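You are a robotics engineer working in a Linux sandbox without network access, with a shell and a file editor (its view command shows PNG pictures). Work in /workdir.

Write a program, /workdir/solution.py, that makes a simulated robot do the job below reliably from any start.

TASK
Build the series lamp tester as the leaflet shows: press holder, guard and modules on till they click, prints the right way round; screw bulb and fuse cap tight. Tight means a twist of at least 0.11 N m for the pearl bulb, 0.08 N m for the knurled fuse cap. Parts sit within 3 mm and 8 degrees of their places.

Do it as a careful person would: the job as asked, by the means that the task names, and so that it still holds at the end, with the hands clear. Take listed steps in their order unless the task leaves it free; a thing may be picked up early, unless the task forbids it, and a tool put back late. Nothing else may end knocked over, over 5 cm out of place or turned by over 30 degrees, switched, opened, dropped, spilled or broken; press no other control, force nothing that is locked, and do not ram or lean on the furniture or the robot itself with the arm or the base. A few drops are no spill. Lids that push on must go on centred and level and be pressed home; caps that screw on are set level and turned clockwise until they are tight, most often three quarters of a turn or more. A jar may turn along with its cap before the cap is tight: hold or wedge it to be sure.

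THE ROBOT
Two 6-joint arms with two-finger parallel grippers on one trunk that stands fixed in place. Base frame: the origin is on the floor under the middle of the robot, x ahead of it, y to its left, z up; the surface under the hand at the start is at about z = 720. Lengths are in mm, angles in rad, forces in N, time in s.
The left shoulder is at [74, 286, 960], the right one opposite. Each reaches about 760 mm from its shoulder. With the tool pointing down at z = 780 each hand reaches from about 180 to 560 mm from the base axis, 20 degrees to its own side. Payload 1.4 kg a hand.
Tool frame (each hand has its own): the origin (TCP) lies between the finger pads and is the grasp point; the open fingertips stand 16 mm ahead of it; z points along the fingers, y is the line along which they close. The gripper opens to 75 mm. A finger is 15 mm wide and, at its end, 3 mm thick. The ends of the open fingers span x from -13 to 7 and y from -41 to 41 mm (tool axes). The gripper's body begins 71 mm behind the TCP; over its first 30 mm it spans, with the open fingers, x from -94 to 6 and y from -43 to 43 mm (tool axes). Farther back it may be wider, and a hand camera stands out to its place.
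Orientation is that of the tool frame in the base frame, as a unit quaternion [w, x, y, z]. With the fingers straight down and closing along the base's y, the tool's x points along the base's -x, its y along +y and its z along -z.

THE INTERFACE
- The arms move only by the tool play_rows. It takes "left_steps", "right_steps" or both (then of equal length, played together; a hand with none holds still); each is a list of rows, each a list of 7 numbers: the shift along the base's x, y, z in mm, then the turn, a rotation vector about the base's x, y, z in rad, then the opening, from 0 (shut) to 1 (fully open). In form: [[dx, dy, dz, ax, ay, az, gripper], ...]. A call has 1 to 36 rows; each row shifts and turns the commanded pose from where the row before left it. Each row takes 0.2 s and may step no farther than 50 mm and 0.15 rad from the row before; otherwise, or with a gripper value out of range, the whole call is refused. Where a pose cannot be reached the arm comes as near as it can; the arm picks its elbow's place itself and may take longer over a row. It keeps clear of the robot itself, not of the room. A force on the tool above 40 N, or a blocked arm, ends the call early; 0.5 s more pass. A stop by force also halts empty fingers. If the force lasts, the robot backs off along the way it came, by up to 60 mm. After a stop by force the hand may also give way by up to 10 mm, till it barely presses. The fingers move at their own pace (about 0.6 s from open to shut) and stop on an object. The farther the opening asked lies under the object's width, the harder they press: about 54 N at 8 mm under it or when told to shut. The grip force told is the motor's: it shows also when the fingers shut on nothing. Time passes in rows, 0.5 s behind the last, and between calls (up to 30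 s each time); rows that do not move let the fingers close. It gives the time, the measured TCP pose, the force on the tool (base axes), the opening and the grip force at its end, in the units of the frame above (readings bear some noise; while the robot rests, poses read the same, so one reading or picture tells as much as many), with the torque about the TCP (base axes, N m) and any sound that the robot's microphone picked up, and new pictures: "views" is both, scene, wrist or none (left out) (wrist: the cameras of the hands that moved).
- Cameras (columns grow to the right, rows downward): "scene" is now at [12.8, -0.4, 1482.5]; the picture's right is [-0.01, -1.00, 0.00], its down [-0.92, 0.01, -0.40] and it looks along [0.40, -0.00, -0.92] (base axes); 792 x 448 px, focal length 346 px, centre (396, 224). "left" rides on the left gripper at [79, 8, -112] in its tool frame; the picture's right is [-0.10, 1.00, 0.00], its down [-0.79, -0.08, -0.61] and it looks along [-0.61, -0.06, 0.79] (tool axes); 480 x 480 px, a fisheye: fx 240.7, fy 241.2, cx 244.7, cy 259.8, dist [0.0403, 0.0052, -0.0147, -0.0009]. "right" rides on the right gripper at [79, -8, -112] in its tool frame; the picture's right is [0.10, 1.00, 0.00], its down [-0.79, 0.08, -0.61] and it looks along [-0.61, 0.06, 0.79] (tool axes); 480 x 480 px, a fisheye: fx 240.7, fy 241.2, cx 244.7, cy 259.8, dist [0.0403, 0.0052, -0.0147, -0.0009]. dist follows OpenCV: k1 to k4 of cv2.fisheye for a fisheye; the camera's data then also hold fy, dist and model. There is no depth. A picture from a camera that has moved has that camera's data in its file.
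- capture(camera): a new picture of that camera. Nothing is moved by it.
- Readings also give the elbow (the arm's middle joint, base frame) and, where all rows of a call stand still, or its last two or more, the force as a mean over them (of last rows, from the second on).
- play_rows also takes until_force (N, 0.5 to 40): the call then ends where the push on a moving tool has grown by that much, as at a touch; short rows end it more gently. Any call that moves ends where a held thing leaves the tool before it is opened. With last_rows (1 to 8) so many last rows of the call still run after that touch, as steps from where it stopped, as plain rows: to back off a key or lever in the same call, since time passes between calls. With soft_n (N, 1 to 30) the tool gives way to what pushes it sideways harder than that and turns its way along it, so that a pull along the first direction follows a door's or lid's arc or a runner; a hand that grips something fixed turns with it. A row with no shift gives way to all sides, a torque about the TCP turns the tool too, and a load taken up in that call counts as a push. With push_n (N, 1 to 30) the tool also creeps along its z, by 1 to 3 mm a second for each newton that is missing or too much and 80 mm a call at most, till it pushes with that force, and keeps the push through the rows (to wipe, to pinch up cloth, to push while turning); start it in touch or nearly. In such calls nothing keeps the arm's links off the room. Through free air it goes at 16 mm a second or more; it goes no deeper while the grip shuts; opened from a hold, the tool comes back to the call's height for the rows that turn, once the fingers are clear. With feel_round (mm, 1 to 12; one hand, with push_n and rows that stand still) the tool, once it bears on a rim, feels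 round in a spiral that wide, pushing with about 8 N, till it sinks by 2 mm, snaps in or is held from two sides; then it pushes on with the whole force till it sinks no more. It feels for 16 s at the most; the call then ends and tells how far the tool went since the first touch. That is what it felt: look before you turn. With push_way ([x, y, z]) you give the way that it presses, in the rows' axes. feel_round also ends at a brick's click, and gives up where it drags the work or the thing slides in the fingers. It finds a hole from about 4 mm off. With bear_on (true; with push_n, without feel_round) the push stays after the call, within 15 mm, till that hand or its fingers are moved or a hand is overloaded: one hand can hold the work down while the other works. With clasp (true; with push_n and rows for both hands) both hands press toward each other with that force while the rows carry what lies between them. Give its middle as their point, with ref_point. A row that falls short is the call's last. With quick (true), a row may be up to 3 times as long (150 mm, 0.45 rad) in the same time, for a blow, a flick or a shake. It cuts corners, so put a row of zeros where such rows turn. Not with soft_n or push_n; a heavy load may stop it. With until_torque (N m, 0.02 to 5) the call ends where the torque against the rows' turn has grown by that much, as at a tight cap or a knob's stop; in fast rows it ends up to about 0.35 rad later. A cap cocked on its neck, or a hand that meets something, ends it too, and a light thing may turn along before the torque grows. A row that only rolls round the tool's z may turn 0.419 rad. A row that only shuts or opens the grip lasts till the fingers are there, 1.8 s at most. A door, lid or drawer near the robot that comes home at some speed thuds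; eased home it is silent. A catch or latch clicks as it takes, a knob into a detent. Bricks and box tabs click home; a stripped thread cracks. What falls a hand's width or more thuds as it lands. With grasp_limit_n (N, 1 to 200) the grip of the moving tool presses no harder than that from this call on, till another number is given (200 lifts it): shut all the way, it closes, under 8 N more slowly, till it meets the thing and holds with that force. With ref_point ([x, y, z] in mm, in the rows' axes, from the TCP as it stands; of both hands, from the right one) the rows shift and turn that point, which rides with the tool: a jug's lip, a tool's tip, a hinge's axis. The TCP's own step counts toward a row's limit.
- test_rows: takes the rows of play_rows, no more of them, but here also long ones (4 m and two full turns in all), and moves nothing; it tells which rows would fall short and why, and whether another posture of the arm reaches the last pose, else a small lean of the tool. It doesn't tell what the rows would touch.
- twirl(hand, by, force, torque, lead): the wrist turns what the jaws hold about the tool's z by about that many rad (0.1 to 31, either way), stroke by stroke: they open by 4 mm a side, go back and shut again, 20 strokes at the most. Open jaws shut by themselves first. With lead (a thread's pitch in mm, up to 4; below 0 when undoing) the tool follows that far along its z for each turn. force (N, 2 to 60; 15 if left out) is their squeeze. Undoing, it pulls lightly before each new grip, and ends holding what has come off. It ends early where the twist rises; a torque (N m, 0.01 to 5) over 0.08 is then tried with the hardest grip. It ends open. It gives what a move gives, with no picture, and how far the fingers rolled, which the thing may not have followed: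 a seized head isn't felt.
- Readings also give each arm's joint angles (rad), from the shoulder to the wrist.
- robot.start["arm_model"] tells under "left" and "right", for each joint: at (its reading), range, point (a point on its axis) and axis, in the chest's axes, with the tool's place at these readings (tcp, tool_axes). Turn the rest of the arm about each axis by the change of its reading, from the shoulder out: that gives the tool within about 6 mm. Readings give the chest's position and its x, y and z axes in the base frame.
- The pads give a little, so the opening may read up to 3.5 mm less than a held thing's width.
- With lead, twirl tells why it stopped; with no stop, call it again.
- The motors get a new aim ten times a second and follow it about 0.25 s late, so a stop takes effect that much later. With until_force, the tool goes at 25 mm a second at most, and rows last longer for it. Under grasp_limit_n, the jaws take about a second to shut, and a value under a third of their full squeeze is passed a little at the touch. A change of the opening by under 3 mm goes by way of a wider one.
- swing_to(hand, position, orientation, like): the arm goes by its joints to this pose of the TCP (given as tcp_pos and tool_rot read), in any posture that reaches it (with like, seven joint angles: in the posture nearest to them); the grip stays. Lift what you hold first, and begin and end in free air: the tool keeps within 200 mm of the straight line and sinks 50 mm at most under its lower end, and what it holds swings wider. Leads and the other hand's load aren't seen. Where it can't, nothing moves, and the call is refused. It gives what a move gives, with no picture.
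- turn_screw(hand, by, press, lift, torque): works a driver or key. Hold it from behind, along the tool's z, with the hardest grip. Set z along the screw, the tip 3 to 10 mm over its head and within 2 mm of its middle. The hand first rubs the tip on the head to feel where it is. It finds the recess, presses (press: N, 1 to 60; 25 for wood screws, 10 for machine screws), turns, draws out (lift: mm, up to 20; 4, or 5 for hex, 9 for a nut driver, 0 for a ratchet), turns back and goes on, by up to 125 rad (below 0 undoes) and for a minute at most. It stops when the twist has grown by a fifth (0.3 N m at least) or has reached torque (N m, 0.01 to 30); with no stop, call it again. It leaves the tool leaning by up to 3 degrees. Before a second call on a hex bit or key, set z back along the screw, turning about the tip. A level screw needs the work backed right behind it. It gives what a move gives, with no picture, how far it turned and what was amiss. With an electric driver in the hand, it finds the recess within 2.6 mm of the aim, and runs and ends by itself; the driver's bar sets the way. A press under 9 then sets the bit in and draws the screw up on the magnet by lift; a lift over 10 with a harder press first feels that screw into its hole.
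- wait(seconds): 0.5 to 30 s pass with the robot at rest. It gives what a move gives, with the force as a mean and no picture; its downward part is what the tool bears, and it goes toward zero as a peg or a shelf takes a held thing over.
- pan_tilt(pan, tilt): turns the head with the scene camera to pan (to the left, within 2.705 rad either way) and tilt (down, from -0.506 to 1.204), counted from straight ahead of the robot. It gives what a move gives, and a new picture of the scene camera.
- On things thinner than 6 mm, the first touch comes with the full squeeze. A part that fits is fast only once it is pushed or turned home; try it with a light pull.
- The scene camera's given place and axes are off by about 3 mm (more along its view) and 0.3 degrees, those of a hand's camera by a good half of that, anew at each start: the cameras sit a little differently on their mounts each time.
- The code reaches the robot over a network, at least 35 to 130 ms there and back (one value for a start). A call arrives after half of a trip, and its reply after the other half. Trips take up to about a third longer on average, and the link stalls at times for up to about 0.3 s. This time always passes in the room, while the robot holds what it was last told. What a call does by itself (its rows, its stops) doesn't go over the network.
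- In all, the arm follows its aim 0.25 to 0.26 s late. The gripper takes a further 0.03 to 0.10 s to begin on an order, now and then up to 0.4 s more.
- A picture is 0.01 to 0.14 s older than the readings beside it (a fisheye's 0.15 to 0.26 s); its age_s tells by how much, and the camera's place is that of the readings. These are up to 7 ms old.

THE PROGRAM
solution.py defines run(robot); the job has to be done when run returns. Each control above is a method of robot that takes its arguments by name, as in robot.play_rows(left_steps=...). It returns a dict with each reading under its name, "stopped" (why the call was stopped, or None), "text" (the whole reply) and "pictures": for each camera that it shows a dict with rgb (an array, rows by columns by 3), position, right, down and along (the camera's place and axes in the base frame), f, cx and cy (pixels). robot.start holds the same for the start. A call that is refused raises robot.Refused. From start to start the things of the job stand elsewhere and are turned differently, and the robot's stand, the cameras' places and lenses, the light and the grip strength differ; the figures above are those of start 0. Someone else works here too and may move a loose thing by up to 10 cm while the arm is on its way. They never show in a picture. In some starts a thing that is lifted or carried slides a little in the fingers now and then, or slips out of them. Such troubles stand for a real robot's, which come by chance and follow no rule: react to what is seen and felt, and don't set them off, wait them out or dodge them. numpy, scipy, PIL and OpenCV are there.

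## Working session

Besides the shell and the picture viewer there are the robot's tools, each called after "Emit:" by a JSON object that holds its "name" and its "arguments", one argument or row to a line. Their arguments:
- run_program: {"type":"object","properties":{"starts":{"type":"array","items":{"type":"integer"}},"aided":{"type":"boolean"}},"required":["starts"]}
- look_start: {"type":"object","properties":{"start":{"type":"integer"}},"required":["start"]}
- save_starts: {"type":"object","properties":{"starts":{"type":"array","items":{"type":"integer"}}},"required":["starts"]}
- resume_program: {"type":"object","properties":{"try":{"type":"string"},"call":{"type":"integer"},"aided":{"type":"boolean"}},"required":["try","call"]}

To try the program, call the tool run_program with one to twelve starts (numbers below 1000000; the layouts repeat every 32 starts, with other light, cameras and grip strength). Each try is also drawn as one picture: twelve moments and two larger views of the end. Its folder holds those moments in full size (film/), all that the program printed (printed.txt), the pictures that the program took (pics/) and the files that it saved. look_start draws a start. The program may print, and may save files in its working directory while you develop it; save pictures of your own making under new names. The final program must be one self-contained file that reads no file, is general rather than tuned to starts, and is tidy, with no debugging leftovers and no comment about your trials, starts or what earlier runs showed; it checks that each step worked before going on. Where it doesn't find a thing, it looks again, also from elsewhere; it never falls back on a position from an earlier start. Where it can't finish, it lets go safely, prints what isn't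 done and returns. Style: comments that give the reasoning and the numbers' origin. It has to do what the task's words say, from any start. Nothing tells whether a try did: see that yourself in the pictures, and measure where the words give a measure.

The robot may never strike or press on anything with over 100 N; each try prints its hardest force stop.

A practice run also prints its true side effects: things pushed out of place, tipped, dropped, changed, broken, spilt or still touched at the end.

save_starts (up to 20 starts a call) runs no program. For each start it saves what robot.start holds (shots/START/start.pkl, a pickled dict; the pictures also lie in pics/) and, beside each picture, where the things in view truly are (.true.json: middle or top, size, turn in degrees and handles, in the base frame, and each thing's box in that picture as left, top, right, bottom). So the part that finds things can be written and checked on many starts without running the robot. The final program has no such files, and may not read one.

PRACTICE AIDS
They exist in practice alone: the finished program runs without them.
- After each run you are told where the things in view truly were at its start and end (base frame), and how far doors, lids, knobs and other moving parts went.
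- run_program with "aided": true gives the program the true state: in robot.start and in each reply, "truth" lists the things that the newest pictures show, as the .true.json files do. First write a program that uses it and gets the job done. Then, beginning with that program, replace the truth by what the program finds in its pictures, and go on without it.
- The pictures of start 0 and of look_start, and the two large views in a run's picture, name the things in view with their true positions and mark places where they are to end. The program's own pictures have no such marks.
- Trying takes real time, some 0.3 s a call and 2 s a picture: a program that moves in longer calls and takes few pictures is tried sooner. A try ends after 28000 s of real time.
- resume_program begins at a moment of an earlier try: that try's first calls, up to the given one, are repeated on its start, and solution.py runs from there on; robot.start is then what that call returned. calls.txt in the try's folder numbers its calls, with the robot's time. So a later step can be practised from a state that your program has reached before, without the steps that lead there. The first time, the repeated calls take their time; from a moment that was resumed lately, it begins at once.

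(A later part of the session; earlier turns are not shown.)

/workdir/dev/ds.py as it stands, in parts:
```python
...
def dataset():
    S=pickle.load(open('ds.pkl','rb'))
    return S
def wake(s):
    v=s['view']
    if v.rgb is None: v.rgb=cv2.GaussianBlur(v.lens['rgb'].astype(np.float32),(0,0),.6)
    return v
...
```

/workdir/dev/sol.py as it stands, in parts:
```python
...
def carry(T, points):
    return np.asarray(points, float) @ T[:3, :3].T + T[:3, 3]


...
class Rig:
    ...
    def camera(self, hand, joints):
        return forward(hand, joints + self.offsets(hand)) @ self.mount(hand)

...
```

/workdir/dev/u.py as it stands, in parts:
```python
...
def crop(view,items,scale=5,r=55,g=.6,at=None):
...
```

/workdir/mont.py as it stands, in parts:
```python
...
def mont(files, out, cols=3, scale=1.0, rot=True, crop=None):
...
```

```bash
cd /workdir && cat src/p6_arm.py src/p7_plan.py
```

```text
# ---------------------------------------------------------------------------------- the arms

OPEN = 75.
# Measured on the arms, joint by joint: the stiffness (N m a rad), how far a moving joint trails
# its aim, and a dying shake that is just wide enough to break each joint's friction.
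STIFFNESS = np.array([80, 80, 80, 10, 10, 10.])
LAG = np.array([4, 13, 9.5, 8.5, 8, 7]) / 1000
SHAKE = np.outer([1.5, 1.5, -1.3, -1.3, 1.1, 1.1, -.9, -.9, .7, .7, 0], [4.9, 14, -7, 7, 7, 7]) / 1000


def room(joints):
    """How far the joints stay from their limits; negative where they are beyond them or NaN."""
    return np.nan_to_num(np.minimum(joints - JOINT_LOW, JOINT_HIGH - joints).min(-1), nan=-1)


class Arm:
    """One arm: its readings, and moves that make up for its soft and sticking joints."""

    def __init__(self, robot, hand, rig):
        self.robot, self.hand, self.rig = robot, hand, rig
        self.reading = robot.start
        self.aim = self.joints              # where the joints would stand without friction
        self.adrift = np.ones(6, bool)      # the joints whose aim is only a guess
        self.opening = OPEN
        self.part = self.held = None        # the part in the fingers, and its pose in the tool's frame
        self.gripped = 0.                   # how wide that part read when it was taken
        self.clicked = False

    @property
    def joints(self):
        w, x, y, z = self.reading[self.hand + '_tool_rot']
        return inverse(self.hand, pose(self.reading[self.hand + '_tcp_pos'], Rotation.from_quat([x, y, z, w]).as_matrix()))

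    @property
    def width(self):
        return self.reading[self.hand + '_grip_width']

    @property
    def pose(self):
        return self.pose_at(self.joints)

    def pose_at(self, joints):
        return forward(self.hand, joints + self.rig.offsets(self.hand))

    def solve(self, T):
        return inverse(self.hand, T) - self.rig.offsets(self.hand)

    def raised(self, T, height):
        """T lifted straight up, and leant outward about its origin if it would be out of reach."""
        outward = unit((T[:3, 3] - shoulder(self.hand)) * [1, 1, 0])
        leant = np.array([nudge(T, np.r_[Z * height, np.cross(outward, Z) * tilt]) for tilt in np.arange(0, .7, .02)])
        return leant[np.minimum(room(self.solve(leant)), .15).argmax()]

    def play(self, path, still=1, views='none', **options):
        """Aims the joints along the path.  Returns whether the robot played it to its end."""
        steps = []
        for joints in path:
            step = gap(forward(self.hand, joints), forward(self.hand, self.aim))
            count = int(max(np.linalg.norm(step[:3]) / 45, np.linalg.norm(step[3:]) / .14)) + 1     # a row's limits
            steps += [step / count] * count
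            self.aim = joints
        rows = [[*map(float, step), float(min(1, self.opening / OPEN))] for step in steps + [np.zeros(6)] * still]
        for first in range(0, len(rows), 36):
            self.reading = self.robot.play_rows(**{self.hand + '_steps': rows[first:first + 36]}, views=views, **options)
            self.clicked |= any(line.startswith('heard') and 'snap' in line for line in self.reading['text'].split('\n'))
            stopped = self.reading['stopped']
            if stopped:                     # the robot now aims at the pose it has
                self.aim, self.adrift = self.joints, np.ones(6, bool)
            if self.part and ('left the tool' in (stopped or '') or self.width < self.gripped - 3.5):
                name, self.part = self.part.name, None
                raise Trouble(f'the {name} slipped out of the fingers')
            if stopped:
                return False
        return True

    def line(self, start, T, pace=1.):
        """Joints, row by row, that take the tool straight from those at start to pose T."""
        end = self.solve(T)
        if room(end) < -.02:
            raise Trouble('a pose is out of reach')
        A = forward(self.hand, start)
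        step = gap(forward(self.hand, end), A)
        count = int(max(np.linalg.norm(step[:3]) / 30, np.linalg.norm(step[3:]) / .1, abs(end - start).max() / .12) / pace) + 1
        shares = np.arange(1, count + 1) / count
        blend = start + np.outer(shares, end - start)
        straight = inverse(self.hand, np.array([pose(A[:3, 3] + share * step[:3], forward(self.hand, joints)[:3, :3])
                                                for share, joints in zip(shares, blend)]))
        return straight if room(straight).min() > -.02 else blend

    def follow(self, path, free=True, **options):
        """Takes the joints along the path, each aimed ahead by its lag.  free: nothing is touched."""
        start = self.joints
        lead, aims = self.aim - start, []
        for joints, step in zip(path, np.diff(np.vstack([start, path]), axis=0)):
            lead = lead + np.minimum(abs(step) / .003, 1) * (LAG * np.sign(step) - lead)
            aims.append(joints + lead)
        done = self.play(aims, **options)
        if done and free:
            # A joint that has moved trails by its lag; what it missed beyond that is sag.
            moved = (abs(self.joints - start) > .012) & (abs(lead) > .9 * LAG)
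            self.aim = self.aim + moved * np.where(self.adrift, 1, .4) * (self.joints - path[-1])
            self.adrift &= ~moved
        return done

    def move(self, *poses, pace=1., free=True):
        path = [self.joints]
        for T in poses:
            path += list(self.line(path[-1], T, pace))
        if not self.follow(path[1:], free) and free:
            raise Trouble(f'the {self.hand} arm was stopped: {self.reading["stopped"]}')

    def shake(self, T):
        return self.play(self.solve(T) + SHAKE)

    def land(self, T, within):
        """Comes to rest close to T.  A sticking joint can't make small steps, but settles near its aim when shaken."""
        if np.any(abs(gap(T, self.pose)) > [8, 8, 8, .03, .03, .03]):
            self.move(T, pace=.7)
        foot = self.held if self.part else pose()
        for _ in range(3):
            miss = gap(T @ foot, self.pose @ foot)
            if np.all(abs(miss) < [within, within, 1.2, .012, .012, .012]):
                break
            if self.shake(T):
                self.aim = self.aim + np.where(self.adrift, 1, .5) * (self.joints - self.aim)
                self.adrift[:] = False

    def push(self, force):
        """Bears straight down with this force from where the tool is, by the joints' stiffness."""
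        joints = self.joints
        aim = joints - jacobian(self.hand, joints)[2] / 1000 * force / STIFFNESS
        return self.play(np.linspace(self.aim, aim, 5)[1:], still=2)

    def set_fingers(self, opening, **options):
        self.part, self.opening = None, opening
        self.play([], still=2, **options)

    def look(self):
        """A picture with the arm at rest; one taken on the move would be older than the readings."""
        for _ in range(4):
            before = self.joints
            self.play([], views='wrist')
            if abs(self.joints - before).max() < .004:
                break
        return View(self.reading['pictures'][self.hand], self.hand, self.joints, self.width, self.rig)


# ---------------------------------------------------------------------------------- planning

PAD_MIDDLE = np.array([1.5, 0, 10.5])       # 5.5 mm from a finger's end and from both its edges
SPARE = 14.                                 # by how much the fingers open wider than a part
REGRIP = 3.                                 # the cost of setting a part down and taking it anew


def gripper_points():
    """Points on the shut gripper, in the tool's frame; the fourth column is -1 or 1 on a finger.

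    The fingers, the camera and the wrist's motor were measured in the other hand's pictures.
    """
    points = [(x, side * y, z, side) for side in (-1, 1)
              for z, back in ((16, -4), (9, -10), (2, -16), (-9, -25), (-21, -35), (-40, -55), (-57, -90))
              for x in np.linspace(back, 7, int((7 - back) / (9 - z / 4)) + 2) for y in (0, 3 + (16 - z) * .31)]
    points += [(x, y, z, 0) for x in (-94, -60, -27, 8) for y in (-43, -14, 14, 43) for z in (-71, -101)]
    points += [(x, y, z, 0) for x in (50, 77, 99) for y in (-19, 19) for z in (-111, -133)]
    points += [(x - 44, y, z, 0) for x, y, _ in outline((192,), 40)[0] for z in (-145, -210)]
    return np.array(points)


GRIPPER = gripper_points()
# Away from the fingertips the gripper's shape and place are less sure, so it keeps up to 8 mm more off.
MARGIN = np.clip((9 - GRIPPER[:, 2]) / 8, 0, 8)


def gripper(T, opening):
    """The gripper's points for an array of tool poses and openings."""
    points = GRIPPER[:, :3] + np.multiply.outer(np.asarray(opening) / 2, np.outer(GRIPPER[:, 3], Y))
    return points @ T[..., :3, :3].swapaxes(-1, -2) + T[..., None, :3, 3]


def clearance(obstacles, points, margin=0):
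    """For each set of points: how far it stays from the obstacles and the table."""
    middle = points.mean((0, 1))
    radius = np.linalg.norm(points - middle, axis=-1).max()
    near = [solid for solid in obstacles if solid.distance(middle) < radius + 25]
    return (np.minimum(distance(near, points), points[..., 2] - TABLE) - margin).min(-1)


@lru_cache(None)
def grips(part):
    """The ways to hold a part: tool poses in its frame, its widths there, and their costs.

    The fingers always close across the part's axis, on two flats or on a diameter.
    """
    found = []
    for rank, (low, high, widths) in enumerate(part.holds):
        for quarter, pitch, back in itertools.product(range(max(1, 4 // len(part.symmetry))), np.arange(-30, 30) * np.pi / 30, (0, 5)):
            corner = 5.5 * (abs(np.cos(pitch)) + abs(np.sin(pitch)))
            height = low + corner if abs(pitch) < np.pi / 2 else high - corner
            # Holding it 5 mm short keeps the fingertips off the table when a thin part lies there.
            grip = turn(Z * quarter * np.pi / 2) @ tool((-back * np.sign(pitch), 0, height), 0, pitch) @ pose(-PAD_MIDDLE)
            width = widths[-1 + quarter % 2]
            if distance(part.shape, gripper(grip, width + 1.5)).min() > 0:
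                found.append((grip, width, rank + back / 5))
    return [np.array(column) for column in zip(*found)]


class Planner:
    """Chooses hands, grips, places for a change of grip, and ways through the air."""

    def __init__(self, bench, arms):
        self.bench, self.arms = bench, arms

    def obstacles(self, but):
        return self.bench.fixtures() + self.bench.parts(but)

    def costs(self, arm, part, T, tools, widths, seated=False, least=0):
        """What it costs to hold the part at pose T, for each of its symmetric turns and each tool pose in its frame."""
        tools = T @ part.symmetry[:, None] @ tools
        rise = part.mouth + part.over + 8 if seated else part.sunk + 10
        slack = np.minimum(room(arm.solve(tools)), room(arm.solve(up(tools, rise))))
        tilt, slope = np.arccos(np.clip(-tools[..., 2, 2], -1, 1)), tools[..., 2, 1]
        # An upright tool sees and feels best, which counts most at the seat; a stretched arm is slow and unsure.
        cost = (2.5 if seated else 1) * tilt ** 2 + 5 * slope ** 2 + (np.maximum(0, .3 - slack) / .2) ** 2
        possible = (slack > .03 + least / 100) & (tilt < 1.15) & (abs(slope) < .4)
        cost[~possible] = np.inf
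        if possible.any():
            opening = np.minimum(np.broadcast_to(widths, cost.shape)[possible] + SPARE, OPEN)
            clear = clearance(self.obstacles(part), gripper(tools[possible], opening), MARGIN)
            cost[possible] += np.where(clear > least, (np.maximum(0, 1.5 - clear) / 2) ** 2, np.inf)
        return cost

    def grip_costs(self, part, T, seated=False):
        """The costs for each arm, symmetric turn and grip."""
        tools, widths, own = grips(part)
        return np.array([self.costs(arm, part, T, tools, widths, seated) + own / 2 for arm in self.arms])

    def stops(self, part, tumbled):
        """Poses on free places of the table, in easy reach, at which the part could be set down."""
        places = grid(range(280, 521, 20), range(-460, 461, 20), TABLE).reshape(-1, 3)
        places = places[distance(self.obstacles(part), places + 8 * Z) > 60]
        spots = {tuple(min(places, key=lambda place: np.hypot(place[0] - 340, place[1] - y))) for y in (-300, -120, 0, 120, 300)}
        return [pose(spot) @ turn(Z * yaw) @ rest for spot in sorted(spots) for rest in part.rests()[:None if tumbled else 1]
                for yaw in np.radians(np.arange(0, 360 / (len(part.symmetry) if abs(rest[2, 2]) > .99 else 1), 30))]

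    def prospects(self, part, tumbled):
        """The stops, the cost of getting the part home from each, and the same for each arm and grip
        by way of a stop and straight.  A print can be read only on an upright part, so one that has
        a print goes straight home only from there.
        """
        stops = self.stops(part, tumbled)
        at_stops = np.array([self.grip_costs(part, T).min(1) for T in stops])
        straight = self.grip_costs(part, self.bench.seat(part), seated=True).min(1)
        ready = np.array([upright(T) or not part.light for T in stops])[:, None, None]
        by_stop = np.full_like(straight, np.inf)
        for _ in range(4):
            from_stops = REGRIP + (at_stops + np.minimum(by_stop, np.where(ready, straight, np.inf))).min((1, 2))
            by_stop = (at_stops + from_stops[:, None, None]).min(0)
        return stops, from_stops, by_stop, straight

    def pick(self, part):
        """The arm, the tool's pose in the part's frame, and the part's width, for picking it up."""
        T = self.bench.loose[part]
        _, _, onward, straight = self.prospects(part, not upright(T))
        if upright(T) or not part.light:
            onward = np.minimum(onward, straight)
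        total = self.grip_costs(part, T) + onward[:, None]
        if np.isinf(total.min()):
            raise Trouble(f'no grip gets the {part.name} home from where it is')
        arm, spin, grip = np.unravel_index(total.argmin(), total.shape)
        return self.arms[arm], part.symmetry[spin] @ grips(part)[0][grip], grips(part)[1][grip]

    def destination(self, arm, tumbled):
        """Where the held part goes next: its pose, and whether that is its seat."""
        part, grip = arm.part, inv(arm.held)[None]
        stops, onward, _, _ = self.prospects(part, tumbled)
        options = [(T, False, cost) for T, cost in zip(stops, onward) if np.isfinite(cost)]
        options += [(self.bench.seat(part), True, 0)] * (not (tumbled and part.light))
        # The true grip is a little off the planned one; fingertips that touch down early do no harm.
        total = np.array([self.costs(arm, part, T, grip, arm.gripped, seated, -3)[:, 0] + cost for T, seated, cost in options])
        if not np.isfinite(total).any():
            raise Trouble(f'the {part.name} cannot be set down with this grip')
        option, spin = np.unravel_index(total.argmin(), total.shape)
        return options[option][0] @ part.symmetry[spin], options[option][1]

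    def stroke(self, part, longest):
        """The arm, grip, width and falling angles of the best stroke on a seated part, of so many 15 degree steps at most."""
        costs = self.grip_costs(part, self.bench.seat(part), seated=True)
        options = []
        for steps in range(min(2, longest), longest + 1):
            worst = np.max([np.roll(costs, k, 1) for k in range(steps + 1)], 0) + 10 / (steps + 1)  # short ones need more regrips
            options.append((worst.min(), steps, np.unravel_index(worst.argmin(), worst.shape)))
        cost, steps, (arm, spin, grip) = min(options)
        if np.isinf(cost):
            raise Trouble(f'no hand can work on the {part.name} in its seat')
        angles = (spin - np.arange(3 * steps + 1) / 3) * 2 * np.pi / len(part.symmetry)
        return self.arms[arm], grips(part)[0][grip], grips(part)[1][grip], angles

    def route(self, arm, goal):
        """Poses that lead up, across and down to the goal, as low as leaves 20 mm of room on the way across."""
        start, step = arm.pose, gap(goal, arm.pose)
        if np.hypot(*step[:2]) < 20 and np.linalg.norm(step[3:]) < .15:
            return [goal]
        obstacles = self.obstacles(arm.part)
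        load = carry(arm.held, hull(arm.part.shape)) if arm.part else np.zeros((0, 3))
        options = []
        for height in np.arange(min(start[2, 3], goal[2, 3]), 1030, 15):
            ends = [arm.raised(T, height - T[2, 3]) if height > T[2, 3] else T for T in (start, goal)]
            if room(arm.solve(np.array(ends))).min() < -.02:
                continue
            way = np.array([ends[0]] + [arm.pose_at(joints) for joints in arm.line(arm.solve(ends[0]), ends[1], .6)])
            points = np.concatenate([gripper(way, max(arm.width, arm.opening)), [carry(T, load) for T in way]], 1)
            clear = clearance(obstacles, points).min()
            options.append((min(clear, 20) - height / 100, ends))
            if clear >= 20:
                break
        if not options:
            raise Trouble('a pose is out of reach')
        return max(options, key=lambda option: option[0])[1] + [goal]
```

```bash
cd /workdir && cat src/p8_job.py; cat dev/wrap.py dev/u.py dev/ds.py dev/t.py go.sh
```

```text
# ----------------------------------------------------------------------------------- the job

# For the left hand (x, y, yaw, tilt): between them these views cover its half of the table twice.
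OUTLOOKS = ((370, 390, .4, 0), (550, 350, 0, .3), (520, 120, -.3, .3), (370, 90, 0, 0))
CLOSE_LOOK = 55     # this far over a grip, the fingertips are 20 mm or more over any part
SURE = .3


class Job:
    def __init__(self, robot):
        self.bench = Bench()
        self.arms = [Arm(robot, hand, self.bench.rig) for hand in SIDE]
        self.planner = Planner(self.bench, self.arms)
        self.out = list(self.arms)          # the arms that are not parked
        self.surveys = 0
        self.tumbled = False                # whether the held part was not upright when it was taken
        self.fast = None                    # the last part that clicked or came tight

    def park(self, but=None):
        for arm in [arm for arm in self.out if arm is not but]:
            arm.move(*self.planner.route(arm, tool((300, 400 * SIDE[arm.hand], 960))))
            self.out.remove(arm)

    def travel(self, arm, goal):
        self.park(but=arm)
        self.out = [arm]
        arm.move(*self.planner.route(arm, goal))

    def look(self, arm):
        """A picture, with the held part masked out, and the case's pose in it if that shows."""
        self.bench.rig.age(arm.hand)
        view = arm.look()
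        masked = view.without(placed(arm.part.shape, arm.pose @ arm.held), 6) if arm.part else view
        case = self.bench.track(masked, 'case', .15)
        view.camera = masked.camera
        return view, case

    def survey(self, wanted):
        """Finds everything anew.  From the second time on, the wanted part may have tumbled."""
        bench, views = self.bench, []
        shift = rot(Z * 2.4 * self.surveys) @ X * 25 * (self.surveys > 0)       # other views each time
        for arm in self.arms:
            side = SIDE[arm.hand]
            for x, y, yaw, tilt in OUTLOOKS:
                self.travel(arm, arm.raised(tool(shift + (x, y * side, 930), yaw * side, tilt), 50 if arm.part else 0))
                bench.rig.age(arm.hand)
                view = arm.look()
                views.append(view.without(placed(arm.part.shape, arm.pose @ arm.held), 6) if arm.part else view)
        self.park()
        self.surveys += 1
        in_seat, in_hand = bench.entered(wanted), any(arm.part for arm in self.arms)
        bench.loose = {wanted: bench.loose[wanted]} if in_seat else {}
        bench.find_landmarks(views)
        if 'case' not in bench.found:
            raise Trouble('the case is not to be seen')
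        if in_seat:
            bench.loose[wanted] = up(bench.seat(wanted), 2)
        # Big parts come first, so that their edges are not taken for small ones.
        for part in sorted(PARTS, key=lambda part: -np.ptp(hull(part.shape), axis=0).prod()):
            if part not in bench.fitted and not (part is wanted and (in_seat or in_hand)):
                sure, T = bench.search(views, part)
                if sure < SURE and part is wanted and self.surveys > 1:
                    sure, T = bench.search(views, part, tumbled=True)
                #@ dbg('survey', part, T, f'{sure:.2f}')
                if sure > SURE / 2:
                    bench.loose[part] = T

    def approach(self, part):
        """Brings a hand over the part and finds it there, or within the 10 cm by which it may have been moved."""
        bench = self.bench
        if part not in bench.loose:
            raise Trouble(f'the {part.name} is not to be seen')
        arm, grip, width = self.planner.pick(part)
        for _ in range(5):
            expected, looker = bench.loose[part], arm
            arm.opening = OPEN
            self.travel(arm, arm.raised(expected @ grip, CLOSE_LOOK))
            view, _ = self.look(arm)
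            place = carry(expected, part.middle)
            tumbled = not upright(expected) or bool(part.sunk and place[2] > bench.floor(place) + part.sunk)
            for reach in (40, 140):
                sure, T = bench.search([view], part, tumbled, place, reach)
                #@ dbg('close', part, T, f'{sure:.2f} reach {reach}')
                if sure > SURE:
                    break
            else:
                bench.let_down.append((part, expected[:3, 3]))
                raise Trouble(f'the {part.name} is not where it was')
            bench.loose[part] = bench.turn_right(view, part, T) if part.light and upright(T) else T
            #@ part.light and dbg('print', part, bench.loose[part], f'{bench.contrast(view, part, bench.loose[part]):.2f}')
            arm, grip, width = self.planner.pick(part)
            if arm is looker and np.linalg.norm(carry(T, part.middle) - place) < 25:
                return arm, grip, width
        raise Trouble(f'the {part.name} cannot be pinned down')

    def fetch(self, part):
        bench = self.bench
        arm, grip, width = self.approach(part)
        T = bench.loose[part]
        arm.opening = width + SPARE
        self.travel(arm, arm.raised(T @ grip, CLOSE_LOOK))
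        arm.move(up(T @ grip, 10), T @ grip, pace=.5, free=False)
        view = arm.look()
        found = fit(view, part.shape, T, doubt([2, 2, 1.5, .01, .01, .03]), scenery=bench.fixtures(), spacing=2)
        #@ dbg('at', part, found.pose, f'{found.score:.2f}/{found.count} moved {g6(gap(found.pose, T))} arm off {g6(gap(arm.pose, found.pose @ grip))}')
        if found.score < .5:
            raise Trouble(f'the {part.name} is not between the fingers')
        arm.land(found.pose @ grip, 1.8)
        held = inv(arm.pose) @ found.pose
        arm.set_fingers(0, grasp_limit_n=part.squeeze)
        #@ dbg('width', None, None, arm.hand, arm.width, 'tilt', round(np.degrees(np.arccos(-arm.pose[2, 2]))), 'held off', g6(gap(held, inv(grip))))
        if not -4.5 < arm.width - width < 2:                # the pads give by up to 3.5 mm
            arm.set_fingers(width + SPARE)
            raise Trouble(f'the fingers did not close on the {part.name}')
        arm.part, arm.held, arm.gripped = part, held, arm.width
        self.tumbled = not upright(T)
        del bench.loose[part]
        arm.move(up(arm.pose, part.sunk + 10), pace=.4)

    def inspect(self, arm, view):
        """Measures how the held part sits in the fingers.

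        A picture tells little along its line of sight, so there the old figure stands unless the part has clearly slid.
        """
        guess, shape, scenery = arm.pose @ arm.held, arm.part.shape, self.bench.fixtures()
        sight = unit(guess[:3, 3] - view.camera[:3, 3])
        cov = doubt([2, 2, 2, .015, .015, .015])
        cov[:3, :3] -= np.outer(sight, sight) * (2 ** 2 - .3 ** 2)
        found = fit(view, shape, guess, cov, (5, 3, 2, 2), scenery=scenery, spacing=2)
        if found.score < .8:
            cov = doubt([5, 2, 5, .02, .15, .02], arm.pose[:3, :3])
            slid = best_fit(view, shape, guess, cov, [up(guess, -drop) for drop in (0, 5, 10)], scenery)
            found = slid if slid.score > found.score + .1 else found
        #@ dbg('in hand', None, None, f'{found.score:.2f}/{found.count} {g6(gap(found.pose, guess))}')
        if found.score < .4:
            raise Trouble(f'the {arm.part.name} does not show in the fingers')
        arm.held = inv(arm.pose) @ found.pose
        return sight

    def let_go(self, arm, T):
        """Leaves the held part at pose T and lifts the hand off it."""
        part = arm.part
        arm.push(0)
        arm.set_fingers(arm.gripped + SPARE)
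        self.bench.loose[part] = T
        arm.move(up(arm.pose, 8), arm.raised(arm.pose, CLOSE_LOOK), pace=.6)

    def set_down(self, arm, T):
        self.travel(arm, arm.raised(T @ inv(arm.held), 25))
        self.inspect(arm, self.look(arm)[0])
        goal = T @ inv(arm.held)
        arm.move(up(goal, 8), up(goal, -4), pace=.3, free=False)    # the soft arm makes a newton of those 4 mm
        self.let_go(arm, T)

    def insert(self, arm, T):
        """Puts the held part into its mouth.  It hovers 3 mm over that till a picture shows it in line, then goes down."""
        bench, part = self.bench, arm.part
        in_case = inv(bench.rig.landmark('case')) @ T
        hover, stuck = part.mouth + part.over + 3, False
        self.travel(arm, arm.raised(T @ inv(arm.held), hover + 22))
        for attempt in range(24):
            view, case = self.look(arm)
            if case is None:
                raise Trouble('the case is not where it was')
            sight, seat = self.inspect(arm, view), case @ in_case
            offset = gap(arm.pose @ arm.held, seat)
            #@ dbg('STUCK' if stuck else 'offset', part, arm.pose @ arm.held, g6(offset))
            if stuck and abs(offset[2] - part.mouth) < 4:
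                # It stands on the rim, and that tells how far along the line of sight it is.
                arm.held = inv(arm.pose) @ pose(sight * (part.mouth - offset[2]) / sight[2]) @ arm.pose @ arm.held
            goal = seat @ inv(arm.held)
            if stuck:
                arm.move(up(arm.pose, 4), pace=.5, free=False)
                hover, stuck = min(hover, max(offset[2], part.mouth) + 3), False
            elif abs(offset[2] - hover) < 3 and np.all(abs(offset[:2]) < part.play + attempt / 40):
                self.go_in(arm, goal)
                stuck = not arm.clicked and gap(arm.pose, goal)[2] > part.mouth - 4
                #@ dbg('went', None, None, g6(gap(arm.pose, goal)))
                if not stuck:
                    return goal
                continue
            arm.land(up(goal, hover), .6 * part.play)
        arm.move(up(arm.pose, 10), free=False)
        raise Trouble(f'the {part.name} does not go into its mouth')

    def go_in(self, arm, goal):
        """Aims 11 mm under the mouth, which makes some 3 N if the part stands on the rim; then it is shaken."""
        part = arm.part
        arm.clicked = False
        arm.move(up(goal, part.mouth - 11), pace=.3, free=False)
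        if not arm.clicked and gap(arm.pose, goal)[2] > part.mouth - 4:
            #@ dbg('shake', None, None, g6(gap(arm.pose, goal)))
            arm.shake(up(goal, part.mouth - 11))

    def press_home(self, arm):
        """The catches take some 12 N.  At 35 N the robot would stop by itself."""
        for force in (8, 14, 20):
            if not arm.clicked:
                arm.push(force)
                #@ dbg('push', None, None, force, arm.clicked, arm.pose[2, 3].round(1))
        return arm.clicked

    def deliver(self, arm):
        part = arm.part
        T, seated = self.planner.destination(arm, self.tumbled)
        if not seated:
            return self.set_down(arm, T)
        goal = self.insert(arm, T)
        start = part.thread[0] * part.thread[1] if part.thread else 0
        if not arm.clicked:
            arm.move(up(goal, start - 3), pace=.3, free=False)
        if part.press and self.press_home(arm):
            self.fast = part
        self.let_go(arm, up(self.bench.seat(part), start))
        self.check(arm, part)

    def check(self, arm, part):
        """Measures how deep the part sits in its mouth.  If it is home and fast, it counts as fitted."""
        bench = self.bench
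        view, case = self.look(arm)
        if case is None:
            raise Trouble('the case is not where it was')
        seat = case @ pose(part.seat)
        found = best_fit(view, part.shape, seat, doubt([.4, .4, 8, .004, .004, .01]),
                         [up(seat, height) for height in np.arange(0, part.mouth + 1, 4)], bench.fixtures())
        del bench.loose[part]
        #@ dbg('check', part, found.pose, f'{found.score:.2f}/{found.count} {g6(gap(found.pose, seat))}')
        if found.score < .5:
            raise Trouble(f'the {part.name} is not in its mouth')
        height = gap(found.pose, seat)[2]
        if height < 1.5 and (self.fast is part or not (part.press or part.thread)):
            bench.fitted.append(part)
        else:
            bench.loose[part] = up(bench.seat(part), height)

    def press(self, part):
        """Presses a part that is in its mouth home, with the fingertips on its rim."""
        arm, grip, width, angles = self.planner.stroke(part, 0)
        grip = up(turn(Z * angles[0]) @ grip, part.press[0] - part.holds[0][0])
        arm.opening = width - part.press[1]
        self.travel(arm, arm.raised(self.bench.loose[part] @ grip, 30))
        self.check(arm, part)
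        if self.bench.entered(part):
            goal = self.bench.loose[part] @ grip
            arm.land(up(goal, 4), .8)
            arm.clicked = False
            arm.move(up(goal, -4), pace=.3, free=False)
            self.press_home(arm)
            self.fast = part                # clicked, or so firmly pressed that it must have done so before
            arm.push(0)
            arm.move(arm.raised(arm.pose, 40), pace=.6)
            self.check(arm, part)

    def screw(self, part):
        """Turns the part clockwise about the upright, stroke by stroke, till a fresh grip meets the twist at once."""
        bench = self.bench
        pitch, turns, twist, squeeze = part.thread
        arm, grip, width, angles = self.planner.stroke(part, 7)
        arm.opening = width + SPARE
        self.travel(arm, arm.raised(bench.loose[part] @ turn(Z * angles[0]) @ grip, CLOSE_LOOK))
        self.check(arm, part)
        if not bench.entered(part):
            return
        seat, height = bench.seat(part), bench.over_seat(part)

        def arc(angles, height):
            return arm.solve(np.array([up(seat, height) @ turn(Z * angle) @ grip for angle in angles]))
        arm.move(*(up(seat, height + rise) @ turn(Z * angles[0]) @ grip for rise in (10, 0)), pace=.5)
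        for _ in range(int((turns + 1.5) * 2 * np.pi / np.ptp(angles))):
            arm.set_fingers(0, grasp_limit_n=squeeze)
            if not -4.5 < arm.width - width < 2:
                arm.set_fingers(width + SPARE)
                raise Trouble(f'the fingers did not close on the {part.name}')
            before = arm.pose
            ran_free = arm.follow(arc(angles[1:], height - 2), free=False, until_torque=twist)
            turned = -yaw_of(arm.pose @ inv(before))
            #@ dbg('stroke', part, None, ran_free, round(turned, 2), 'of', np.ptp(angles).round(2), 'h', round(height, 1), 'w', arm.width, arm.reading[arm.hand + '_grip_force'], arm.reading[arm.hand + '_ft_torque'])
            arm.set_fingers(width + SPARE)
            if not ran_free and turned < .5:
                self.fast = part
                break
            height = max(0, height - pitch * turned / 2 / np.pi)
            arm.follow(arc(angles[angles > angles[0] - turned][::-1], height))
        arm.move(up(arm.pose, 8), arm.raised(arm.pose, CLOSE_LOOK), pace=.6)
        self.check(arm, part)

    def install(self, part):
        """Takes the next step for the part, whatever state it is in, till it is fitted."""
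        for _ in range(12):
            holders = [arm for arm in self.arms if arm.part]
            if holders:
                self.deliver(holders[0])
            elif not self.bench.entered(part):
                self.fetch(part)
            elif part.thread:
                self.screw(part)
            else:
                self.press(part)
            if part in self.bench.fitted:
                return
        raise Trouble(f'the {part.name} does not get home')

    def build(self):
        for part in PARTS:
            for attempt in range(6):
                try:
                    if attempt or not self.surveys:
                        self.survey(part)
                    self.install(part)
                    print(f'the {part.name} is fitted')
                    break
                except Trouble as trouble:
                    print(f'{trouble}; looking again')
            else:
                return


def run(robot):
    job = Job(robot)
    job.build()
    job.park()
"dev wrapper: logs calls (with truth) while the program itself never sees the truth"
import pickle,time,cv2,sys,os
class Proxy:
    def __init__(s,robot):
        s._r=robot; s.Refused=robot.Refused; s.log=[]; s.truth={}; s.tag=''; s.t0=time.time(); s.extra=lambda:{}
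        s.start=s._note('start',{},robot.start)
    def _note(s,fn,kw,r):
        for t in r.get('truth') or []: s.truth[t['name']]=t
        d={k:v for k,v in r.items() if k not in('pictures','arm_model','text')}
        hand=next((h for h in('left','right') if h+'_steps' in kw),None)
        notes=[l for l in r.get('text','').split('\n') if not l.startswith(('time_s','left','right','chest','head','stops so far'))]
        d.update(tag=s.tag,hand=hand,fn=fn,kw=kw,notes=notes,wall=time.time()-s.t0,cpu=time.process_time(),**s.extra())
        d['pictures']={c:dict(p,rgb=cv2.imencode('.png',p['rgb'])[1]) for c,p in (r.get('pictures') or {}).items() if fn!='start'}
        s.log.append(d); s.last=d
        if fn!='start' and (r.get('stopped') or notes): print(f'   [{len(s.log)-1} {s.tag}]',r.get('stopped'),notes)
        return {k:v for k,v in r.items() if k!='truth'}
    def play_rows(s,**kw): return s._note('play_rows',kw,s._r.play_rows(**kw))
    def save(s): pickle.dump(s.log,open('log.pkl','wb'))
TN={'voltmeter':'voltmeter','switch':'switch module','outlet':'outlet module','fuse':'beige fuse','fuse cap':'knurled fuse cap','lamp holder':'lamp holder','bulb':'pearl bulb','guard':'bulb guard'}
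def trial(sol,robot,only=None,body=None):
    "runs the job with logging; prints the estimates against the truth (in the case's frame)"
    import numpy as np, functools, traceback
    np.set_printoptions(linewidth=200,suppress=True,precision=2); cv2.setNumThreads(1)
    out=sys.stdout; sys.stdout=open('dbg.txt','w',buffering=1)
    r=Proxy(robot); job=sol.Job(r); b=job.bench
    r.extra=lambda:dict(rig=b.rig.state.copy(),held={a.hand:(a.part.name,a.held) for a in job.arms if a.part},fitted=[p.name for p in b.fitted],loose={p.name:T for p,T in b.loose.items()},shade=b.table_shade)
    def dbg(what,part,T,*a):
        s=''
        t=part and r.truth.get(TN[part.name]); c=r.truth.get('tester case')
        if t and c:
            R=sol.rot(sol.Z*np.radians(c['yaw']+90)); p=R.T@(np.array([*t['centre'][:2],t['foot_top_z'][0]])-[*c['centre'][:2],770])
            s=f"| true {(p-part.seat).round(0)} yaw {(t['yaw']-c['yaw']+180)%360-180:.0f} tilt {t['tilt']}"
            if T is not None and what in('survey','close','print','at'):
                E=sol.inv(b.rig.landmark('case'))@T; s=f"| err {(E[:3,3]-p).round(1)} yaw {(np.degrees(sol.yaw_of(E))-t['yaw']+c['yaw']+180)%360-180:.0f} tilt {np.degrees(np.arccos(min(1,E[2,2]))):.0f}/{t['tilt']}"
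        print(f"{len(r.log)-1} t{r.last['time_s']:.0f} {what}",part.name if part else '',*a,s,flush=True)
    sol.dbg=dbg
    for name in 'survey approach fetch set_down insert go_in press_home let_go check press screw'.split():
        def wrap(f,name=name):
            def g(*a,**k):
                old=r.tag; r.tag=name
                try: return f(*a,**k)
                finally: r.tag=old
            return g
        setattr(job,name,wrap(getattr(job,name)))
    try:
        if body: body(job,r)
        elif only:
            job.survey(sol.PARTS[0])
            for p in sol.PARTS:
                if p.name in only: job.install(p)
        else: job.build()
        job.park()
    except Exception: traceback.print_exc(file=sys.stdout)
    finally:
        print('DONE',len(b.fitted),'sim',r.last['time_s'],'wall',round(time.time()-r.t0),'cpu',round(time.process_time())); r.save()
        sys.stdout=out; print('fitted',len(b.fitted))
import sys,pickle,glob,time; sys.path.insert(0,'/workdir')
from mont import mont
from sol import *
np.set_printoptions(linewidth=200,suppress=True,precision=2)
def load(run):
    log=pickle.load(open(f'/workdir/runs/{run}/log.pkl','rb'))
    for d in log:
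        for c,p in d['pictures'].items(): p['rgb']=cv2.imdecode(p['rgb'],1)
    return log
def qread(d,h):
    w,x,y,z=d[h+'_tool_rot']; return inverse(h,pose(d[h+'_tcp_pos'],Rotation.from_quat([x,y,z,w]).as_matrix()))
def mkview(d,rig,h=None):
    h=h or d['hand']; return View(d['pictures'][h],h,qread(d,h),d[h+'_grip_width'],rig)
TN={'voltmeter':'voltmeter','switch':'switch module','outlet':'outlet module','fuse':'beige fuse','fuse cap':'knurled fuse cap','lamp holder':'lamp holder','bulb':'pearl bulb','guard':'bulb guard','case':'tester case','left pad':'lamp parts pad','right pad':'module pad','leaflet':'lamp tester leaflet'}
PN={p.name:p for p in PARTS}
def truths(log):
    T={}
    for d in log:
        for t in d.get('truth') or []: T.setdefault(t['name'],t)
    return {k:T[n] for k,n in TN.items() if n in T}
def tpose(n,t):
    R=rot(Z*np.radians(t['yaw']+90)); c=t['centre'][:2]
    if n=='case': return pose(c+[770],R)
    if 'pad' in n: return pose(c+[t['foot_top_z'][1]],R)
    if n=='leaflet': return pose(c+[720],R)@pose([-96,0,0])
    return pose(c+[t['foot_top_z'][0]],R)
def fmt(g): return f"{g[:3].round(1)} {np.degrees(g[3:]).round(1)}"
def draw(view,items,scale=2,box=None,g=.7):
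    im=cv2.resize((255*(view.lens['rgb'][...,::-1]/255.)**g).astype(np.uint8),None,fx=scale,fy=scale,interpolation=cv2.INTER_CUBIC)
    for shape,T in items:
        p=view.edges(shape,T)[1]
        for q,m in zip(p,view.sees(p)):
            if np.all(abs(q)<2000): cv2.circle(im,tuple(int(a) for a in np.round(((q+.5)*scale-.5)*16)),10,(0,255,255) if m else (255,0,0),-1,cv2.LINE_AA,4)
    if box:
        c=np.round((p.min(0)+p.max(0))/2*scale).astype(int); r=int(box*scale)
        im=cv2.copyMakeBorder(im,r,r,r,r,0)[max(0,c[1]):max(0,c[1])+2*r,max(0,c[0]):max(0,c[0])+2*r]
    return im
SURVEYS=sorted(p.split('/')[-1] for p in glob.glob('/workdir/runs/014_*'))+['013_start%d'%k for k in (7,8,10,11,13,24)]
def survey(run):
    log=load(run); rig=Rig()
    L=[d for d in log if d['tag']=='survey' and d['hand'] in d['pictures']]
    if run<'014': keep=L
    else: keep=[d for d,e in zip(L,L[1:]+[None]) if e is None or e['hand']!=d['hand'] or np.linalg.norm(np.subtract(e[e['hand']+'_tcp_pos'],d[d['hand']+'_tcp_pos']))>30]
    return rig,[mkview(d,rig) for d in keep],truths(log)

def restore(d):
    "bench and view of a logged picture"
    b=Bench(); b.rig.state=d['rig'].copy(); b.rig.cov=b.rig.cov*.01; b.found=list(LANDMARKS); b.table_shade=d['shade']
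    b.fitted=[PN[n] for n in d['fitted']]; b.loose={PN[n]:T for n,T in d['loose'].items()}
    return b,mkview(d,b.rig)
def crop(view,items,scale=5,r=55,g=.6,at=None):
    c=view.project(carry(items[0][1],Z*16) if at is None else at); M=np.array([[scale,0,(r-c[0])*scale],[0,scale,(r-c[1])*scale]])
    im=cv2.warpAffine((255*(view.lens['rgb'][...,::-1]/255.)**g).astype(np.uint8),M,(2*r*scale,2*r*scale),flags=cv2.INTER_CUBIC)
    for shape,T in items:
        p=view.edges(shape,T)[1]
        for q,m in zip(p,view.sees(p)):
            if np.all(abs(q)<2000): cv2.circle(im,tuple(int(a) for a in np.round((M@[*q,1])*16)),14,(0,255,255) if m else (255,0,0),-1,cv2.LINE_AA,4)
    return im
"calibration set: close-ups of upright parts with their true poses"
from u import *
import os
def samples(run):
    log=load(run); out=[]; tr={}; last={}
    for k,d in enumerate(log):
        now={t['name']:t for t in d.get('truth') or []}; tr.update(now)
        if not d['pictures'] or 'tester case' not in tr or d['hand'] not in d['pictures']: continue
        if d['tag'] in('down','push','turn') or 'rig' not in d: continue
        b=Bench(); x=d['rig']; b.found=['case']
        if len(x)==21:
            b.rig.state[:18]=x[:18]; b.rig.state[18:22]=x[18],x[19],770,x[20]
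        else: b.rig.state=x.copy()
        if b.rig.state[18]<300: continue
        b.rig.cov*=.002
        for h in d['pictures']:
            v=mkview(d,b.rig,h); C=tpose('case',tr['tester case'])
            P={p:inv(C)@tpose(p.name,now[TN[p.name]]) for p in PARTS if TN[p.name] in now}
            b.loose={p:b.rig.landmark('case')@T for p,T in P.items()}
            want=[p for p,T in b.loose.items() if now[TN[p.name]]['tilt']==0 and np.linalg.norm(T[:3,3]-v.camera[:3,3])<260 and v.sees(v.project(carry(T,p.middle))) ]
            want=[p for p in want if p not in last or np.linalg.norm(gap(inv(v.camera)@b.loose[p],last[p][0])[:3])>12 or abs(last[p][1]-b.loose[p][2,3])>8]
            if not want: continue
            c=fit(v.without(b.parts()),b.shape('case'),b.rig.landmark('case'),doubt([4,4,4,.01,.01,.01]),(6,4,3,2,2))
            exact=c.score>.85 and c.count>150; K=c.pose if exact else b.rig.landmark('case')
            for p in want:
                last[p]=inv(v.camera)@b.loose[p],b.loose[p][2,3]
                others=[s for q,T in P.items() if q is not p for s in placed(q.shape,K@T)]
                out.append(dict(run=run,k=k,tag=d['tag'],part=p.name,view=v,T=K@P[p],exact=exact,scenery=placed(CASE[:2]+[FUSE_TUBE],K)+others+([Solid((184,164),-24,0,'pink','',frame=K@pose(P[p][:3,3]*[1,1,0]-34*Z))] if p.name=='fuse' and P[p][2,3]<-35 else []),z=P[p][2,3]+770,width=d[h+'_grip_width']))
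    for o in out: o['view'].rgb=None
    return out
def dataset():
    S=pickle.load(open('ds.pkl','rb'))
    return S
def wake(s):
    v=s['view']
    if v.rgb is None: v.rgb=cv2.GaussianBlur(v.lens['rgb'].astype(np.float32),(0,0),.6)
    return v
if __name__=='__main__':
    from multiprocessing import Pool
    runs=[p.split('/')[-1] for pat in sys.argv[1:] for p in sorted(glob.glob('/workdir/runs/'+pat)) if os.path.exists(p+'/log.pkl')]
    S=sum(Pool(2).map(samples,runs,1),[]); pickle.dump(S,open('ds.pkl','wb'))
    for p in PARTS: print(p.name,sum(s['part']==p.name for s in S),sum(s['part']==p.name and s['exact'] for s in S))
    print({t['name']:t['size'] for d in load('014_start3') for t in d.get('truth') or []})
from u import *
import json,collections
O=collections.defaultdict(dict)
for k in range(32):
    for f in glob.glob(f'/workdir/shots/{k}/pics/*.true.json'):
        d=json.load(open(f))
        for t in (d['things'] if isinstance(d,dict) else d):
            if t['name'] not in TN.values(): O[t['name']][k]=(t['centre'],t['size'])
    for r in glob.glob(f'/workdir/runs/01[34]_start{k}'):
        for d in pickle.load(open(r+'/log.pkl','rb')):
            for t in d.get('truth') or []:
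                if t['name'] not in TN.values(): O[t['name']][k]=(t['centre'],t['size'])
for n,v in O.items(): print(n,list(v.values())[0][1],{k:[int(a) for a in c] for k,(c,s) in v.items()})
from ds import *
S=dataset(); ims=[]
for p in PARTS[1:]:
    L=[s for s in S if s['part']==p.name]; L.sort(key=lambda s:np.linalg.norm(s['T'][:3,3]-s['view'].camera[:3,3])); L=L[:len(L)*2//3]
    L.sort(key=lambda s:unit(s['T'][:3,3]-s['view'].camera[:3,3])[2])
    for s in (L[0],L[-1]):
        v=wake(s); r={'fuse':30,'fuse cap':30,'guard':90,'bulb':72,'lamp holder':72}.get(p.name,45)
        ims.append(crop(v,[],360//(2*r) if 0 else int(180/r+.5),r,.55,carry(s['T'],p.middle)))
mont([cv2.resize(i,(360,360)) for i in ims],'/workdir/v/a.png',4,1)
#!/bin/sh
# builds, freezes a copy and points solution.py at it; $1 = extra arguments of trial()
cd /workdir && python3 src/build.py && cp dev/sol.py dev/sol_s.py && cat > solution.py <<EOT
import os, sys; os.environ['OPENBLAS_NUM_THREADS']='1'; sys.path.insert(0,'/workdir/dev')
import sol_s, wrap
def run(robot): wrap.trial(sol_s,robot,$1)
EOT
```

```bash
cd /workdir/dev && cat > t.py <<'E'
from ds import *
S=dataset(); ims=[]
for p in PARTS[:3]:
    L=[s for s in S if s['part']==p.name]; L.sort(key=lambda s:np.linalg.norm(s['T'][:3,3]-s['view'].camera[:3,3])); L=L[:len(L)*2//3]
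    L.sort(key=lambda s:np.arctan2(*carry(inv(s['T']),s['view'].camera[:3,3])[:2]))
    for s in (L[0],L[len(L)//3],L[2*len(L)//3],L[-1]):
        v=wake(s); r={'switch':40}.get(p.name,55)
        ims.append(crop(v,[],int(180/r+.5),r,.5,carry(s['T'],p.middle)))
mont([cv2.resize(i,(360,360)) for i in ims],'/workdir/v/a.png',4,1)
E
export OPENBLAS_NUM_THREADS=1; timeout 300 python3 t.py
```

```text
(no output)
```

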